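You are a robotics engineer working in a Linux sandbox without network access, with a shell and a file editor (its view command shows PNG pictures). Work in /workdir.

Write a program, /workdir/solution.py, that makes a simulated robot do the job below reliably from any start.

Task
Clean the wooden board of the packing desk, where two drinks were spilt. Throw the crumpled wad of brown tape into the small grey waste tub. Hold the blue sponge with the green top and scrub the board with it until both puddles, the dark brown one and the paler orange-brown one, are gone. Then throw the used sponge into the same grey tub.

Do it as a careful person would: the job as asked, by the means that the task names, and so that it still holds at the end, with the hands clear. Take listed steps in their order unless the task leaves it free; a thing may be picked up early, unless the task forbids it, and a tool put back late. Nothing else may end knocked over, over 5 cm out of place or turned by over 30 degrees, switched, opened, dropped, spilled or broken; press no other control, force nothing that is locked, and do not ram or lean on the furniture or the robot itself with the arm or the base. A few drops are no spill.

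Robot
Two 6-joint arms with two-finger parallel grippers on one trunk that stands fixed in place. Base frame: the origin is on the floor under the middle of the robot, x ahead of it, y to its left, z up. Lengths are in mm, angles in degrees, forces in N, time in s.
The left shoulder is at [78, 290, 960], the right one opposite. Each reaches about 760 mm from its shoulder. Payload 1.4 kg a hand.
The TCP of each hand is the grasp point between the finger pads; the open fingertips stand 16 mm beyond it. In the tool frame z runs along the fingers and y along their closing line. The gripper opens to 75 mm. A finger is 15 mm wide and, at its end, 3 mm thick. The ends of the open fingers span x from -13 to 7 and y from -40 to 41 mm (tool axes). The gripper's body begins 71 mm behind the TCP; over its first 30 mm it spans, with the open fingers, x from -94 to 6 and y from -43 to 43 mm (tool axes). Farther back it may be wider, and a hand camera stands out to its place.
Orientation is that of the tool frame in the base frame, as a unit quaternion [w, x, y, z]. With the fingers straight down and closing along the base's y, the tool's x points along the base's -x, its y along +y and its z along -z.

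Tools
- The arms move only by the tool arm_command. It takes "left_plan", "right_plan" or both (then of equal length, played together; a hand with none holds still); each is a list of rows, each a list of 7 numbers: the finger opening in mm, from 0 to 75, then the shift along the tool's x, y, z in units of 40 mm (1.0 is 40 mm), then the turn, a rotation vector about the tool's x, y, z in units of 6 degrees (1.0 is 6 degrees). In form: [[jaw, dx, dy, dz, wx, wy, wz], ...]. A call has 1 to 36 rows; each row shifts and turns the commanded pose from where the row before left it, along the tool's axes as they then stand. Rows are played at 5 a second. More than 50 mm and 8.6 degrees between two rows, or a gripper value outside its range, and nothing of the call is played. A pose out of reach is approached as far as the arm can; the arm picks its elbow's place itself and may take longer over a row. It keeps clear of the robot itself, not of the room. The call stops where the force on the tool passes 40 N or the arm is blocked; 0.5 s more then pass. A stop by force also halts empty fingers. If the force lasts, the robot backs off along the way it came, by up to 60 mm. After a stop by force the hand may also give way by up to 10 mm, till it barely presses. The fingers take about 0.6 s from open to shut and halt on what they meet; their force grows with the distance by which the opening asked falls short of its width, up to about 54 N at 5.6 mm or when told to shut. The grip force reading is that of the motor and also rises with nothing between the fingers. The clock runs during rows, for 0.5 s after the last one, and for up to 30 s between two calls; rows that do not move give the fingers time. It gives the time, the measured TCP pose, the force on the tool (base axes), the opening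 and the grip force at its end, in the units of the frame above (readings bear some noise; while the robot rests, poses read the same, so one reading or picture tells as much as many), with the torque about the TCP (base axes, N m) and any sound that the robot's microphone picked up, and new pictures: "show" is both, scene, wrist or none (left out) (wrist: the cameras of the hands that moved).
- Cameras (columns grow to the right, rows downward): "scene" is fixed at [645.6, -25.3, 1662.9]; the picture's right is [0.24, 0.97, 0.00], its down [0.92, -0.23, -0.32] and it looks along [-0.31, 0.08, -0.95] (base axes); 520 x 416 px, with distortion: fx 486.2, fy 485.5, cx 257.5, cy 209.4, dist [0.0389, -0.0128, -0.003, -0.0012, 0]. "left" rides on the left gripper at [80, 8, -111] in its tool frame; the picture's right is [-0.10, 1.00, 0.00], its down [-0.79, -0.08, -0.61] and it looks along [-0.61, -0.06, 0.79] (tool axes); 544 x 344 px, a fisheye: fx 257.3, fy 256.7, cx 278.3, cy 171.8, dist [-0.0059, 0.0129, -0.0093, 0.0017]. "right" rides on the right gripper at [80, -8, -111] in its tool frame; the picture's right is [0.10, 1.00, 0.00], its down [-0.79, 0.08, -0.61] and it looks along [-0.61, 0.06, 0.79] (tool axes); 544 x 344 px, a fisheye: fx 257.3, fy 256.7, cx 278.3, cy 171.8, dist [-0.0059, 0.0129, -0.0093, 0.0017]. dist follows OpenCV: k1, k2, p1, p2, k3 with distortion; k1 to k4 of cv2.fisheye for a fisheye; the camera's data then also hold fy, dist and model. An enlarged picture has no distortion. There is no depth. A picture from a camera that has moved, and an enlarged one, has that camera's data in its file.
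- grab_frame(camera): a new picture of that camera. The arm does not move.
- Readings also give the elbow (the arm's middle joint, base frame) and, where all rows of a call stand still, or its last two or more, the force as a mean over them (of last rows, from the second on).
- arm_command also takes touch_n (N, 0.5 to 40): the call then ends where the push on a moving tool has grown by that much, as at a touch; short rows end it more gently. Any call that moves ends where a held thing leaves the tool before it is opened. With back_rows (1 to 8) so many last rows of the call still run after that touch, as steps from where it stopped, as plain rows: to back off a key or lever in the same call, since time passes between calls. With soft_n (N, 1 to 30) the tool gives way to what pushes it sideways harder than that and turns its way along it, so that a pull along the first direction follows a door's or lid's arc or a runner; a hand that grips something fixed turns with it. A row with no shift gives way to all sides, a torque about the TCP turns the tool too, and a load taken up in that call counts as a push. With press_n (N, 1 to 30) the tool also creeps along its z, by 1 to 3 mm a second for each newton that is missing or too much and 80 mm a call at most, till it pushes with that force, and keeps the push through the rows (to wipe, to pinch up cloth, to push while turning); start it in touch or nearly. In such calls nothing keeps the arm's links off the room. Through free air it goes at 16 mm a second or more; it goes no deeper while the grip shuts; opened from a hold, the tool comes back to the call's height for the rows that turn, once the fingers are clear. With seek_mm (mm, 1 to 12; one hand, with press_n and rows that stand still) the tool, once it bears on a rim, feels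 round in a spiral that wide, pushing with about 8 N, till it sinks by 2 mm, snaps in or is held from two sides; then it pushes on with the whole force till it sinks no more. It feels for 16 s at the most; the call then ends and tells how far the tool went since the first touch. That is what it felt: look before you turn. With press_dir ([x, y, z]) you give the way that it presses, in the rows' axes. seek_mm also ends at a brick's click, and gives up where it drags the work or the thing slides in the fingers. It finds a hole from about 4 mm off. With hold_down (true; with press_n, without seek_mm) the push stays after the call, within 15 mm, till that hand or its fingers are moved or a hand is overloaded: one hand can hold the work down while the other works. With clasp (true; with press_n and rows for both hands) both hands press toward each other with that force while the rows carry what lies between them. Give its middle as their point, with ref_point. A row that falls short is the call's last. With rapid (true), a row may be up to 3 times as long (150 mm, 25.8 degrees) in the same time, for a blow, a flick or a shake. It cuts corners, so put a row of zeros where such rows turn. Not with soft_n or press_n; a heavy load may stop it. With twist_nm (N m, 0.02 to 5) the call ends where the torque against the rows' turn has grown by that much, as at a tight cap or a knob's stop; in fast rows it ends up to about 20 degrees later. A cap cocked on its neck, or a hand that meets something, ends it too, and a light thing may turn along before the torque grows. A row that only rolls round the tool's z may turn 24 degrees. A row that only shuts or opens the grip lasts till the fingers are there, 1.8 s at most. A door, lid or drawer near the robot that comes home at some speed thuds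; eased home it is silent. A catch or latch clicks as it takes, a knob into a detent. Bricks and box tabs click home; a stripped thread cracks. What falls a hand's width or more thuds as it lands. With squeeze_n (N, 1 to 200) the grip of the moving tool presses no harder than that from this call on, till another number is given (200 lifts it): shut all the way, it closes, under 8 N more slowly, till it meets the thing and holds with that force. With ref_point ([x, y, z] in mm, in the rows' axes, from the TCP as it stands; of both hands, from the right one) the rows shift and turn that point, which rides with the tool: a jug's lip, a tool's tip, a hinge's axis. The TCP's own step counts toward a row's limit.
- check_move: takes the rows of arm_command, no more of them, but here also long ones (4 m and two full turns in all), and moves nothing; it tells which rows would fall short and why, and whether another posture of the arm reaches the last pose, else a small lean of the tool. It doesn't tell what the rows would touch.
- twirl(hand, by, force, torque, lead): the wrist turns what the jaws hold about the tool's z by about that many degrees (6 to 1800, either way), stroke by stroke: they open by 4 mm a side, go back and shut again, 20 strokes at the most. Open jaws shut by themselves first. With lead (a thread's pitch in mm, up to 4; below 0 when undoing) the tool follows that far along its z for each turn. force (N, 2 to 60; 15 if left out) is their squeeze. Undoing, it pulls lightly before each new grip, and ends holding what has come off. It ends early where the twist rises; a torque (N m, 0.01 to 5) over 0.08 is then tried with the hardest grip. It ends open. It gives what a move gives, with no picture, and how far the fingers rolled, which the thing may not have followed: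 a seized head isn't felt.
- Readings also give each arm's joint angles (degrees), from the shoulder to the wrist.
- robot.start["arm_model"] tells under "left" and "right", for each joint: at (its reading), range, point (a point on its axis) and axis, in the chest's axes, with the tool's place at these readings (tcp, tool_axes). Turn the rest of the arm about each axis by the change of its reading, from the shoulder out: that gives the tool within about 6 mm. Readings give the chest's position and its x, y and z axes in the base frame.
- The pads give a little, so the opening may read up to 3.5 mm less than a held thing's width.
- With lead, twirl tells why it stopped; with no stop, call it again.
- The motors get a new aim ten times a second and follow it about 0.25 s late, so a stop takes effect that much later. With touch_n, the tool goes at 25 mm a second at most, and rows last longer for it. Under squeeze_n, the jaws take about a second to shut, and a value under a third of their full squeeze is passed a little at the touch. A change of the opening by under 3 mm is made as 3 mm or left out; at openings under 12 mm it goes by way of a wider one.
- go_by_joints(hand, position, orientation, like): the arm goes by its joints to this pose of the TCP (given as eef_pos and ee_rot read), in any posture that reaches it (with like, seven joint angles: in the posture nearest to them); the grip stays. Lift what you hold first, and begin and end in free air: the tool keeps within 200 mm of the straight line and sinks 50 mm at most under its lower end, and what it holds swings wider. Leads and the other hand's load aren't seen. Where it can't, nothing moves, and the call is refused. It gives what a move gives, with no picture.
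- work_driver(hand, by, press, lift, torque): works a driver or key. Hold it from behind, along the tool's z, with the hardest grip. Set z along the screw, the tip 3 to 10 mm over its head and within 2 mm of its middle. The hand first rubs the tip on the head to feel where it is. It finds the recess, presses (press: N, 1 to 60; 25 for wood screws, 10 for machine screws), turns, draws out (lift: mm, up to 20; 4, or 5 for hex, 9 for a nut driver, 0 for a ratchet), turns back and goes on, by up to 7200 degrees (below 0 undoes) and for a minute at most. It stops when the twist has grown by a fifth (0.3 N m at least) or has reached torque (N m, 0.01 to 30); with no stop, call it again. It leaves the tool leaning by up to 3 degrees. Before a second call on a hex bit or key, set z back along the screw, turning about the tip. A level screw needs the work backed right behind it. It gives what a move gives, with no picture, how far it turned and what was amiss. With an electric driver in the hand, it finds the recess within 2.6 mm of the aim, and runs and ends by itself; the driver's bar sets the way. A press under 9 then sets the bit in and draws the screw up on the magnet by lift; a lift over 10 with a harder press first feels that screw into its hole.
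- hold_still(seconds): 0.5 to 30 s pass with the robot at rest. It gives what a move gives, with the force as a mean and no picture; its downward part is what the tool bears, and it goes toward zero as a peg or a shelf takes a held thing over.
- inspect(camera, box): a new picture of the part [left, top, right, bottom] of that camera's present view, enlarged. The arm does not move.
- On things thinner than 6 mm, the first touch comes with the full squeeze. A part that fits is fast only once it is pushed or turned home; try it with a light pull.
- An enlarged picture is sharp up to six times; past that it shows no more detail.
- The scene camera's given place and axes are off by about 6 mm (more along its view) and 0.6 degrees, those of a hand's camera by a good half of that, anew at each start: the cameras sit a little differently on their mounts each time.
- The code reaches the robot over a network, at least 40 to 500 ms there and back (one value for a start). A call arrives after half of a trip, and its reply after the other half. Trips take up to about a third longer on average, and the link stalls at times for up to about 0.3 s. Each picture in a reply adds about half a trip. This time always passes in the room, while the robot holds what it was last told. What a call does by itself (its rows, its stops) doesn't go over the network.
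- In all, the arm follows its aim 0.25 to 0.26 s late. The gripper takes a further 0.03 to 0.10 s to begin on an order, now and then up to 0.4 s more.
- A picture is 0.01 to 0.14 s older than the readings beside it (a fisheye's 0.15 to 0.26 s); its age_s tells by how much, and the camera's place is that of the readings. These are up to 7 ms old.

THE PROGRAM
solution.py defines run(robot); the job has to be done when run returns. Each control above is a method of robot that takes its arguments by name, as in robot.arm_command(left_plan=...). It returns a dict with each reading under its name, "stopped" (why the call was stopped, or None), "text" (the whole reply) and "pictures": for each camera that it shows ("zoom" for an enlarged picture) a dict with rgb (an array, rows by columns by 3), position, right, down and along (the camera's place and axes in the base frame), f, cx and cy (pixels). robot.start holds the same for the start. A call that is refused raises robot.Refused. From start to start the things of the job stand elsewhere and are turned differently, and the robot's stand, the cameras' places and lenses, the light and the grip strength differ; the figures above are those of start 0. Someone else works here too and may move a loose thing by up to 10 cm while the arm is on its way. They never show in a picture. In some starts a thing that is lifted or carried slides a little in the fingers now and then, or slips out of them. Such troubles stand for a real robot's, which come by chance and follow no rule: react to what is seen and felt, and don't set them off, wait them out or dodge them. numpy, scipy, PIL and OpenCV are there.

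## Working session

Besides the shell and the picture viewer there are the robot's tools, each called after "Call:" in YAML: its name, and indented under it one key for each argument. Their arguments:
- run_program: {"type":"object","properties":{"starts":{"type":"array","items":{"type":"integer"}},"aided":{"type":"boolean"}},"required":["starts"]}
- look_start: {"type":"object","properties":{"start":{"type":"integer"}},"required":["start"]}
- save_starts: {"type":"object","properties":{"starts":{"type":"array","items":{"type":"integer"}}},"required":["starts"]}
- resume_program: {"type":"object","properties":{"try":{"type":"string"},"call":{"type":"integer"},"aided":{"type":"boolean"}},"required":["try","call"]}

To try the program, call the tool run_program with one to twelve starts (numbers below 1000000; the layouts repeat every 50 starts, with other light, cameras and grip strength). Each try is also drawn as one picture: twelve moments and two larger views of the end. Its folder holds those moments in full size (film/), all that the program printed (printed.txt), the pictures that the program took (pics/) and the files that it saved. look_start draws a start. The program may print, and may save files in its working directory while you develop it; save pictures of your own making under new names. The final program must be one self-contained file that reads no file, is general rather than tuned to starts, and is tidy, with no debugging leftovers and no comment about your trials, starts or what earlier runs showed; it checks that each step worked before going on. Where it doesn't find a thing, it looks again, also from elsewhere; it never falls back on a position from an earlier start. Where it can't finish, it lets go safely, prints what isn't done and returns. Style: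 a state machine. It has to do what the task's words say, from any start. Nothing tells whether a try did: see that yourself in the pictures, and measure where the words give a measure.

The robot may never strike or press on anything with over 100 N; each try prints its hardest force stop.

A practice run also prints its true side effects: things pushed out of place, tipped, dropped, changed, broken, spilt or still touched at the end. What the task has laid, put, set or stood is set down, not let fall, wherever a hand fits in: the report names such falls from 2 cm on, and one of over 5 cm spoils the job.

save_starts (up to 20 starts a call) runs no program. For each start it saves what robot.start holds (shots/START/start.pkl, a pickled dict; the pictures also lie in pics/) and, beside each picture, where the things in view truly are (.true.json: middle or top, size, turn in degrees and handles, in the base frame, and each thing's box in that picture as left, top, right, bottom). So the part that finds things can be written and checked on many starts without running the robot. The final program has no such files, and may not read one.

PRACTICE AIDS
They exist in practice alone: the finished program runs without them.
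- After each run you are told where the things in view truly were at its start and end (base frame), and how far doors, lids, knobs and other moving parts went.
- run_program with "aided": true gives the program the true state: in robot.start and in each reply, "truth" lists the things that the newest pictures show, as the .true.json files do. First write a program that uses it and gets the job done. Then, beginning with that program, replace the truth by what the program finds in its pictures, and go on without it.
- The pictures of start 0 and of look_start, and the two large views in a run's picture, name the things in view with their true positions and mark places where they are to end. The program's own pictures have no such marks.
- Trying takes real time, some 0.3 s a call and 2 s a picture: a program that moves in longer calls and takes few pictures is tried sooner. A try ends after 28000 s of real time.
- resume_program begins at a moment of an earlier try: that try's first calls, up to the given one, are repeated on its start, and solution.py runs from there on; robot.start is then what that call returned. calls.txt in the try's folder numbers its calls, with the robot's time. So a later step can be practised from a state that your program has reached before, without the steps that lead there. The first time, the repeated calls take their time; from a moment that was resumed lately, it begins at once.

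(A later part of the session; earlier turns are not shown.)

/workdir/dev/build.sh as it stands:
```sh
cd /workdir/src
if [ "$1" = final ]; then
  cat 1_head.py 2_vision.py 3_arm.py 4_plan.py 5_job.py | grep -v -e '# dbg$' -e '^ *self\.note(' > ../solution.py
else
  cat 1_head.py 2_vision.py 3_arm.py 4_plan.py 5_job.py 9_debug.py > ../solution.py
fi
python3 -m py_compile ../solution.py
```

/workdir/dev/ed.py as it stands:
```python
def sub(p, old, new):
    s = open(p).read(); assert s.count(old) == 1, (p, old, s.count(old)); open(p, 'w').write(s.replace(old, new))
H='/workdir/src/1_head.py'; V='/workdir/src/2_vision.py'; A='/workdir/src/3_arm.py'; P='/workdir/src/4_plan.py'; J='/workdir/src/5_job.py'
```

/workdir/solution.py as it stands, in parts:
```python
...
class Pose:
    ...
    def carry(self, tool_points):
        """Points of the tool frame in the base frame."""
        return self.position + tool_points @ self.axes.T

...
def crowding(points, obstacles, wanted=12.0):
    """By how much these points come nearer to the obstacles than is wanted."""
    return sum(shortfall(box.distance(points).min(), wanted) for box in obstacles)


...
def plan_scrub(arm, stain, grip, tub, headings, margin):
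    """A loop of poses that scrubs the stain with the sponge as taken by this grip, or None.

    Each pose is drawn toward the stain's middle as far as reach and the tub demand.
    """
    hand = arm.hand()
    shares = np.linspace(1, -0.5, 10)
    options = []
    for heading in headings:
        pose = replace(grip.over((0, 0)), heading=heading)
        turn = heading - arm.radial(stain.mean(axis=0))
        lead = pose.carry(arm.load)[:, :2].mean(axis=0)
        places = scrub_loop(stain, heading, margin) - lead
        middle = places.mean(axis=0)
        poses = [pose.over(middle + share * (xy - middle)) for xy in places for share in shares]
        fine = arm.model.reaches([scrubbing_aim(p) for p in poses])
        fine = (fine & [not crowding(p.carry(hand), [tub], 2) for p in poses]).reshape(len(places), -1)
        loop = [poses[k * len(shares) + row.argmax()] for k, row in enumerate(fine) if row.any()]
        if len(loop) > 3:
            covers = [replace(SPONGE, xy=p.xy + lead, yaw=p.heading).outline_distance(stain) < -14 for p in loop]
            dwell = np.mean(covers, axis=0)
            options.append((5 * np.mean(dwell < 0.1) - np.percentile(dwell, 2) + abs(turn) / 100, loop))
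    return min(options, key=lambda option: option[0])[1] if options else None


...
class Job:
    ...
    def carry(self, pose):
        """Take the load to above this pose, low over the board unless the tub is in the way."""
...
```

```bash
cd /workdir; sed -n 1260,1640p solution.py
```

```text
        swept = np.vstack([start.toward(above, share).carry(arm.hand()) for share in np.linspace(0, 1, 30)])
        if crowding(swept, [self.tub.shifted(arm.offset)], 15):
            self.travel(arm, pose, step=20)
        else:
            arm.rise_to(above.z)
        arm.move(above, step=18)

    def go_to_view(self, arm, grip, opening):
        """Go to where the hand camera sees the place of this grip."""
        self.arm = arm
        self.opening = arm.opening = opening
        back = 0.6 * (TRAVEL_Z - grip.z) * np.tan(np.radians(grip.tilt))
        above = grip.shifted(arm.offset).at_height(TRAVEL_Z)
        views = [above.over(above.xy - share * back * unit(grip.heading)) for share in (1, 0.5, 0)]
        self.travel(arm, views[np.argmax(arm.model.reaches(views))])

    def shut_on(self, name):
        arm = self.arm
        arm.set_jaws(0, SQUEEZE)
        if arm.width < EMPTY_WIDTH:
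            raise Setback(f"the fingers missed {name}")
        self.grip = arm.pose

    def let_go(self, opening):
        """Open the hand and lift it slowly clear; True if the fingers then shut on nothing."""
        arm = self.arm
        arm.set_jaws(opening)
        arm.rise_to(arm.pose.z + RELEASE_LIFT, step=5)
        arm.set_jaws(0, SQUEEZE)
        return arm.width < EMPTY_WIDTH

    def set_down(self):
        """Put the load on the board.  The hand swerves as it starts to rise, so it opens just after."""
        for _ in range(3):
            self.arm.touch_down(self.grip.z + 10, 7)
            self.arm.rise_to(self.arm.pose.z + 4, step=5)
            if self.let_go(self.opening):
                return
        raise Setback("the load clings to a finger")

    def throw(self):
        """Let the load fall into the tub; False if the tub has moved meanwhile."""
        arm = self.arm
        drop = plan_drop(arm, self.tub.shifted(arm.offset), self.grip.tilt)
        if not drop:
            raise Setback("the tub is out of reach")
        self.travel(arm, drop, step=20)
        for _ in range(3):
            arm.approach(drop)
            if not self.tub_stayed():
                return False
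            if self.green_top is not None:
                drop = drop.shifted(self.locate_sponge())
            if np.linalg.norm(drop.xy - arm.pose.xy) < 5:
                break
        for _ in range(3):
            if self.let_go(OPEN):
                return True
            arm.approach(drop.shifted(15 * UP))
        raise Setback("the load clings to a finger")

    # ---- states

    def survey(self):
        """With the hands out of the way, see where everything is and what is done."""
        self.park(self.left)
        self.park(self.right)
        view = self.scene()
        self.tub = view.find_tub() or self.tub and view.follow_tub(self.tub)
        self.view, self.sponge, self.tipped_sponge, self.wad = view, None, None, None
        self.take_in(view)
        self.look_in_tub()
        return "search" if self.missing() else self.next_step()

    def search(self):
        """Look again for what is missing: in enlarged pictures, then with the hand cameras."""
        for xy in product((370, 530, 690), (-200, 20, 240)):
            if self.missing():
                self.take_in(self.scene_close(around(xy, 170)))
        for side, xy in LOOKOUTS:
            if self.missing():
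                arm = self.arm = getattr(self, side)
                arm.move(Pose(at(xy, 1000), arm.radial(np.array(xy)), 22))
                self.take_in(Map(arm.picture()))
                self.park(arm)
        self.look_in_tub()
        if self.missing():
            print("not in sight:", ", ".join(self.missing()))
        return self.next_step()

    def next_step(self):
        """The first step that is still to do and can be done with what is in sight."""
        if self.tub and self.wad and not self.wad_binned:
            return "take_wad"
        if self.tub and self.tipped_sponge and not self.sponge_binned:
            return "lay_sponge_flat"
        if self.tub and self.sponge and self.puddles and not self.sponge_binned:
            may_begin = not self.missing() or self.attempts["search"] > 1
            return (self.tub_errand() or "take_sponge") if may_begin else "survey"
        return "survey" if self.missing() else None

    def needing_room(self):
        """The points of the puddles, and of stains that have outlasted several scrubs."""
        return np.vstack(self.puddles + (self.stains if self.attempts["check_board"] > 2 else []))

    def tub_errand(self):
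        """The state that slides the tub, if someone has put it by a puddle or it has to go back."""
        if self.scrubbed:
            state, due = "return_tub", self.tub_home and np.linalg.norm(self.tub.xy - self.tub_home.xy) > 30
        else:
            state, due = "clear_tub", self.tub.outline_distance(self.needing_room()).min() < SCRUB_ROOM
        return state if due and self.attempts[state] < ATTEMPTS[state] else None

    def sight_wad(self, reach):
        """Renew the arm's offset from where its camera sees the wad."""
        arm = self.arm
        wad = self.close_look().find_wad(self.wad.shifted(arm.offset), reach)
        if not wad or abs(wrap(wad.yaw - self.wad.yaw, 180)) > 25:
            raise Setback("the wad is not where it was")
        arm.offset = wad.middle - self.wad.middle

    def feel_board(self, grip):
        """Touch the board beside this grip with shut fingers, to learn at what height it reads."""
        arm = self.arm
        feel = plan_feel(arm, grip, self.view, self.obstacles() + [self.wad])
        if not feel:
            raise Setback("there is no room beside the wad")
        arm.opening = 0
        self.travel(arm, feel.shifted(arm.offset))
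        arm.move(feel.shifted(arm.offset + 30 * UP), step=15)
        arm.touch_down(feel.z + arm.offset[2], 6)
        if abs(arm.pose.z - feel.z) > 25:
            raise Setback("the fingers do not find the board beside the wad")
        arm.offset = at(arm.offset, arm.pose.z - feel.z)
        arm.rise_to(TRAVEL_Z)
        arm.opening = self.opening

    def choose_wad_grip(self):
        """The arm, pose and opening for the wad; ways already tried at this place are shunned."""
        plans = []
        for arm in (self.right, self.left):
            shunned = [grip.heading for other, grip in self.wad_grips
                       if other is arm and np.linalg.norm(grip.xy - self.wad.xy) < 25]
            plan = plan_wad_grip(arm, self.wad, self.obstacles(), shunned)
            if plan:
                plans.append((plan[0] + 8 * (arm is self.left), arm, *plan[1:]))
        if not plans:
            raise Setback("the wad is out of reach")
        _, arm, grip, opening = min(plans, key=lambda plan: plan[0])
        self.wad_grips.append((arm, grip))
        return arm, grip, opening

    def take_wad(self):
        arm, grip, opening = self.choose_wad_grip()
        self.go_to_view(arm, grip, opening)
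        self.sight_wad(45)
        self.feel_board(grip)
        self.travel(arm, grip.shifted(arm.offset))
        for height in (62, 35):
            arm.approach(grip.shifted(arm.offset + height * UP))
            self.sight_wad(25)
        grip, wad = grip.shifted(arm.offset), self.wad.shifted(arm.offset)
        arm.come_down_to(grip.shifted(25 * UP))
        arm.sink_to(grip.z)
        arm.set_jaws(width_across(wad, grip.heading) + 9)
        arm.slide(arm.aim.shifted(-11 * UP), step=6)    # the fingertips must get under the wad's bulge
        self.shut_on("the wad")
        if arm.width < 0.75 * WAD.width and self.attempts["take_wad"] < 4:
            raise Setback("the fingers have only the edge of the wad")
        forward = unit(grip.heading)
        crosswise = arm.width > (WAD.length + WAD.width) / 2
        held = replace(wad, xy=arm.pose.xy + forward * ((wad.xy - arm.pose.xy) @ forward),
                       yaw=grip.heading + 90 * crosswise)
        arm.load = arm.pose.in_tool(held.surface())
        self.green_top = None
        return "bin_wad"

    def bin_wad(self):
        return "survey" if self.throw() else "bin_wad"

    def slide_tub(self, place):
        """Pinch a wall of the tub and slide it to this place."""
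        arm = self.arm = self.right
        shift = at(place.xy - self.tub.xy, 0)
        grip = plan_tub_grip(arm, self.tub.shifted(arm.offset), shift, [self.sponge.shifted(arm.offset)])
        if not grip:
            raise Setback("the tub is out of reach")
        self.opening = arm.opening = OPEN
        self.travel(arm, grip)
        arm.approach(grip.shifted(35 * UP))
        arm.sink_to(grip.z)
        arm.set_jaws(0, SQUEEZE)
        arm.slide(arm.aim.shifted(shift), step=6)
        self.let_go(OPEN)

    def clear_tub(self):
        place = clear_place(self.view, self.tub, self.needing_room())
        if not place:
            raise Setback("there is no room to slide the tub to")
        self.tub_home = self.tub_home or self.tub
        self.slide_tub(place)
        return "survey"

    def return_tub(self):
        self.slide_tub(self.tub_home)
        return "survey"

    def sight_sponge(self, expected, grip, back, reach):
        """Look at the sponge; gives it and the grip on it, as they will read once the hand is down.

        The hand leans some degrees from its reading, so the sponge is seen to lean and seems
        to drift as the hand comes down.
        """
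        view = self.close_look()
        fit = view.find_sponge(expected, reach)
        if not fit:
            raise Setback("the sponge is not where it was")
        drift = (self.arm.pose.z - fit.box.top) * fit.upright[:2]
        sponge = replace(fit.box, xy=fit.box.xy + drift)
        heading = grip.heading + wrap(sponge.yaw - grip.heading, 180)
        roll = -np.degrees(fit.upright[:2] @ unit(heading + 90))
        return sponge, sponge_grip(sponge, heading, grip.tilt, grip.roll + roll, back)

    def grip_sponge(self, arm, planned):
        back = (self.sponge.xy - planned.xy) @ unit(planned.heading)
        self.go_to_view(arm, planned, OPEN)
        sponge, grip = self.sight_sponge(self.sponge.shifted(arm.offset), planned, back, 45)
        arm.move(grip.at_height(arm.aim.z), grip.shifted(32 * UP), step=15)
        sponge, grip = self.sight_sponge(sponge, planned, back, 20)
        arm.come_down_to(grip.shifted(29 * UP))
        board = grip.z - SPONGE_GRIP_HEIGHT
        arm.touch_down(board, 6)
        if arm.pose.z - board > 16:
            raise Setback("a finger has come down on the sponge")
        sponge = sponge.shifted((arm.pose.z - board) * UP)
        height = arm.pose.z + SPONGE_GRIP_HEIGHT
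        arm.rise_to(height + 11, step=6)        # the arm sinks to a height more exactly than it rises
        arm.sink_to(height)
        arm.offset = sponge.middle - self.sponge.middle
        self.shut_on("the sponge")
        arm.load = arm.pose.in_tool(sponge.surface())
        self.green_top = arm.pose.in_tool(green_layer_of(sponge).surface())

    def take_sponge(self):
        arm = self.right
        options = sponge_grips(arm, self.sponge, [self.tub], [SCRUB_TILT])
        grip = arm.model.cheapest([(cost, with_reserve(arm, pose), pose) for cost, pose in options if cost < 40])
        if not grip:
            return "pass_sponge"
        if self.stains is None:
            self.unscrubbed = [self.scene_close(around(puddle.mean(axis=0), 110)) for puddle in self.puddles]
        self.grip_sponge(arm, grip)
        if self.stains is None:
            self.stains = sorted(self.puddles, key=lambda puddle: arm.distance(puddle.mean(axis=0)))
        return "bin_sponge" if self.scrubbed else "scrub" if self.stains else "check_board"

    def pass_sponge(self):
        """Lay the sponge where, and turn it so that, the right hand can take it for scrubbing."""
        for arm in (self.left, self.right):
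            plan = plan_handover(arm, self.right, self.view, self.sponge, self.tub)
            if plan:
                grip, put = plan
                self.grip_sponge(arm, grip)
                self.carry(replace(put.shifted(arm.offset), roll=self.grip.roll))
                self.set_down()
                return "survey"
        raise Setback("the sponge is out of reach")

    def lay_sponge_flat(self):
        for arm in (self.right, self.left):
            push = plan_push(arm, self.tipped_sponge.shifted(arm.offset), self.tub.shifted(arm.offset))
            if push:
                start, end = push
                self.arm, arm.opening = arm, 0
                self.travel(arm, start)
                arm.sink_to(start.z)
                arm.slide(arm.aim.shifted(end.position - start.position), step=8)
                return "survey"
        raise Setback("the sponge is out of reach")

    def free_hand(self):
        """Put what the hand holds back where it was taken."""
        if self.arm.holds():
            self.carry(self.grip)
            self.set_down()
        return "survey"

    def scrub(self):
        if self.tub_errand():
            return "free_hand"
        arm, stain = self.right, self.stains[0]
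        headings = arm.radial(stain.mean(axis=0)) + np.array([0, -15, 15, -30, 30, -50, 50])
        margin = min(7 * self.attempts["check_board"], 14)      # what was missed gets a wider loop
        for _ in range(3):
            loop = plan_scrub(arm, stain + arm.offset[:2], self.grip, self.tub.shifted(arm.offset), headings, margin)
            if not loop:
                raise Setback("a stain is out of reach")
            middle = loop[0].over(np.mean([pose.xy for pose in loop], axis=0))
            headings = [middle.heading]
            self.carry(scrubbing_aim(middle).at_height(middle.z))
            if not self.tub_stayed():
                return "scrub"
            if np.linalg.norm(self.locate_sponge()) < 5:
                break
        arm.touch_down(middle.z, scrubbing_give(arm, middle.xy))
        depth = arm.aim.z
        for count in range(SCRUB_ROUNDS):
            poses = [middle.toward(pose, size) for size in (1, 0.6, 1) for pose in loop[::(-1) ** count]]
            arm.slide(*(scrubbing_aim(pose).at_height(depth) for pose in poses + [middle]), step=22)
        arm.rise_to(arm.pose.z + CARRY_HEIGHT)
        self.stains.pop(0)
        return "scrub" if self.stains else "check_board"

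    def look_for_residue(self, puddle, before):
        least_area = 12 * self.attempts["check_board"]      # specks that outlast scrubbing are the wood's own
        for _ in self.stand_aside(puddle.mean(axis=0)):
            residue = self.scene_close(before.area).residue(puddle, before, self.tub, least_area)
            if residue is not None:
                return residue
        return None

    def check_board(self):
        """Look closely at where the puddles were; whatever is left is scrubbed again."""
        residues = [self.look_for_residue(*pair) for pair in zip(self.puddles, self.unscrubbed)]
        self.stains = [residue for residue in residues if residue is not None and len(residue)]
        clean = not self.stains and all(residue is not None for residue in residues)
        self.board_clean = clean and len(self.puddles) >= 2
        self.scrubbed = clean or self.attempts["check_board"] >= BOARD_CHECKS
        return "bin_sponge" if self.scrubbed else "scrub" if self.stains else "free_hand"

    def bin_sponge(self):
        if self.tub_errand():
            return "free_hand"
        return "survey" if self.throw() else "bin_sponge"

    def recover(self):
        """After a setback: go on with the load if it is still held, or else start from a fresh look."""
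        arm = self.arm
        if not arm.holds():
            self.let_go(self.opening)
            return "survey"
        if self.last_state == "pass_sponge":
            self.set_down()
            return "survey"
        arm.rise_to(TRAVEL_Z + arm.offset[2])
        return self.last_state

    def retreat(self):
        """The hand cannot rise straight, so it draws up toward the shoulder and turns to face outward."""
        pose = self.arm.pose
        radial = self.arm.radial(pose.xy)
        self.arm.move(Pose(pose.position + at(-40 * unit(radial), 40), (pose.heading + radial) / 2, pose.tilt),
                      step=8)
        return "recover"

    def finish(self):
        """Leave the hands empty and clear, and tell what is not done."""
        for step in (self.free_hand, lambda: self.park(self.left), lambda: self.park(self.right)):
            for _ in range(2):
                try:
                    step()
                    break
                except self.mishaps as setback:
                    print(f"finish: {setback}")
        steps = {"the wad is not in the tub": self.wad_binned, "the board is not clean": self.board_clean,
                 "the sponge is not in the tub": self.sponge_binned}
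        undone = [text for text, done in steps.items() if not done]
        print("Not done: " + "; ".join(undone) if undone else "Done.")


def run(robot):
    Job(robot).run()
```

```bash
cd /workdir/dev; cat > e54.py <<'EOF'
from ed import *
sub(P, """    Each pose is drawn toward the stain's middle as far as reach and the tub demand.
    \"\"\"
    hand = arm.hand()
""", """    Each pose is drawn toward the stain's middle as far as reach and the tub demand; a wider
    margin also lets it come nearer to the tub.
    \"\"\"
    hand, clearance = arm.hand(), 9 - margin / 2
""")
sub(P, "crowding(p.carry(hand), [tub], 2) for p in poses]", "crowding(p.carry(hand), [tub], clearance) for p in poses]")
EOF
python3 e54.py; sh build.sh; grep -n "clearance" ../solution.py; cat s.py | head -40
```

```text
1077:    hand, clearance = arm.hand(), 9 - margin / 2
1088:        fine = (fine & [not crowding(p.carry(hand), [tub], clearance) for p in poses]).reshape(len(places), -1)
import sys,glob,re,os
ds=sorted(glob.glob('/workdir/runs/*'))
ds=ds[-int(sys.argv[1]):] if len(sys.argv)==2 else [d for d in ds if int(sys.argv[1])<=int(os.path.basename(d)[:3])<=int(sys.argv[2])]
short={'survey':'S','search':'SEARCH','take_wad':'tw','bin_wad':'bw','take_sponge':'ts','pass_sponge':'ps','scrub':'sc','check_board':'ck','bin_sponge':'bs','recover':'REC'}
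for d in ds:
    if not os.path.exists(d+'/log.txt'): print(d,'no log'); continue
    L=open(d+'/log.txt').read().split('\n'); o=[];x=[]
    for l in L:
        m=re.search(r'STATE (\w+)',l)
        if m: o.append(short.get(m[1],m[1]))
        if 'SETBACK' in l or 'MOVED' in l or ('!!' in l and 'thud' not in l): x.append(l.split('|')[0][:170])
        m=re.search(r'gripped.* w([\d.]+)',l)
        if m: o.append(f'w{float(m[1]):.0f}')
        m=re.search(r'residue \[.*?\] (\d+)',l)
        if m: o.append(f'r{m[1]}')
        if 'load located None' in l: o.append('?')
        m=re.search(r'p\d+ end (\d+)',l)
        if m: o.append(f'e{m[1]}')
    print(os.path.basename(d),' '.join(o))
    for l in x[:8]: print('      ',l)
    if len(x)>8: print('       ...',len(x))
```

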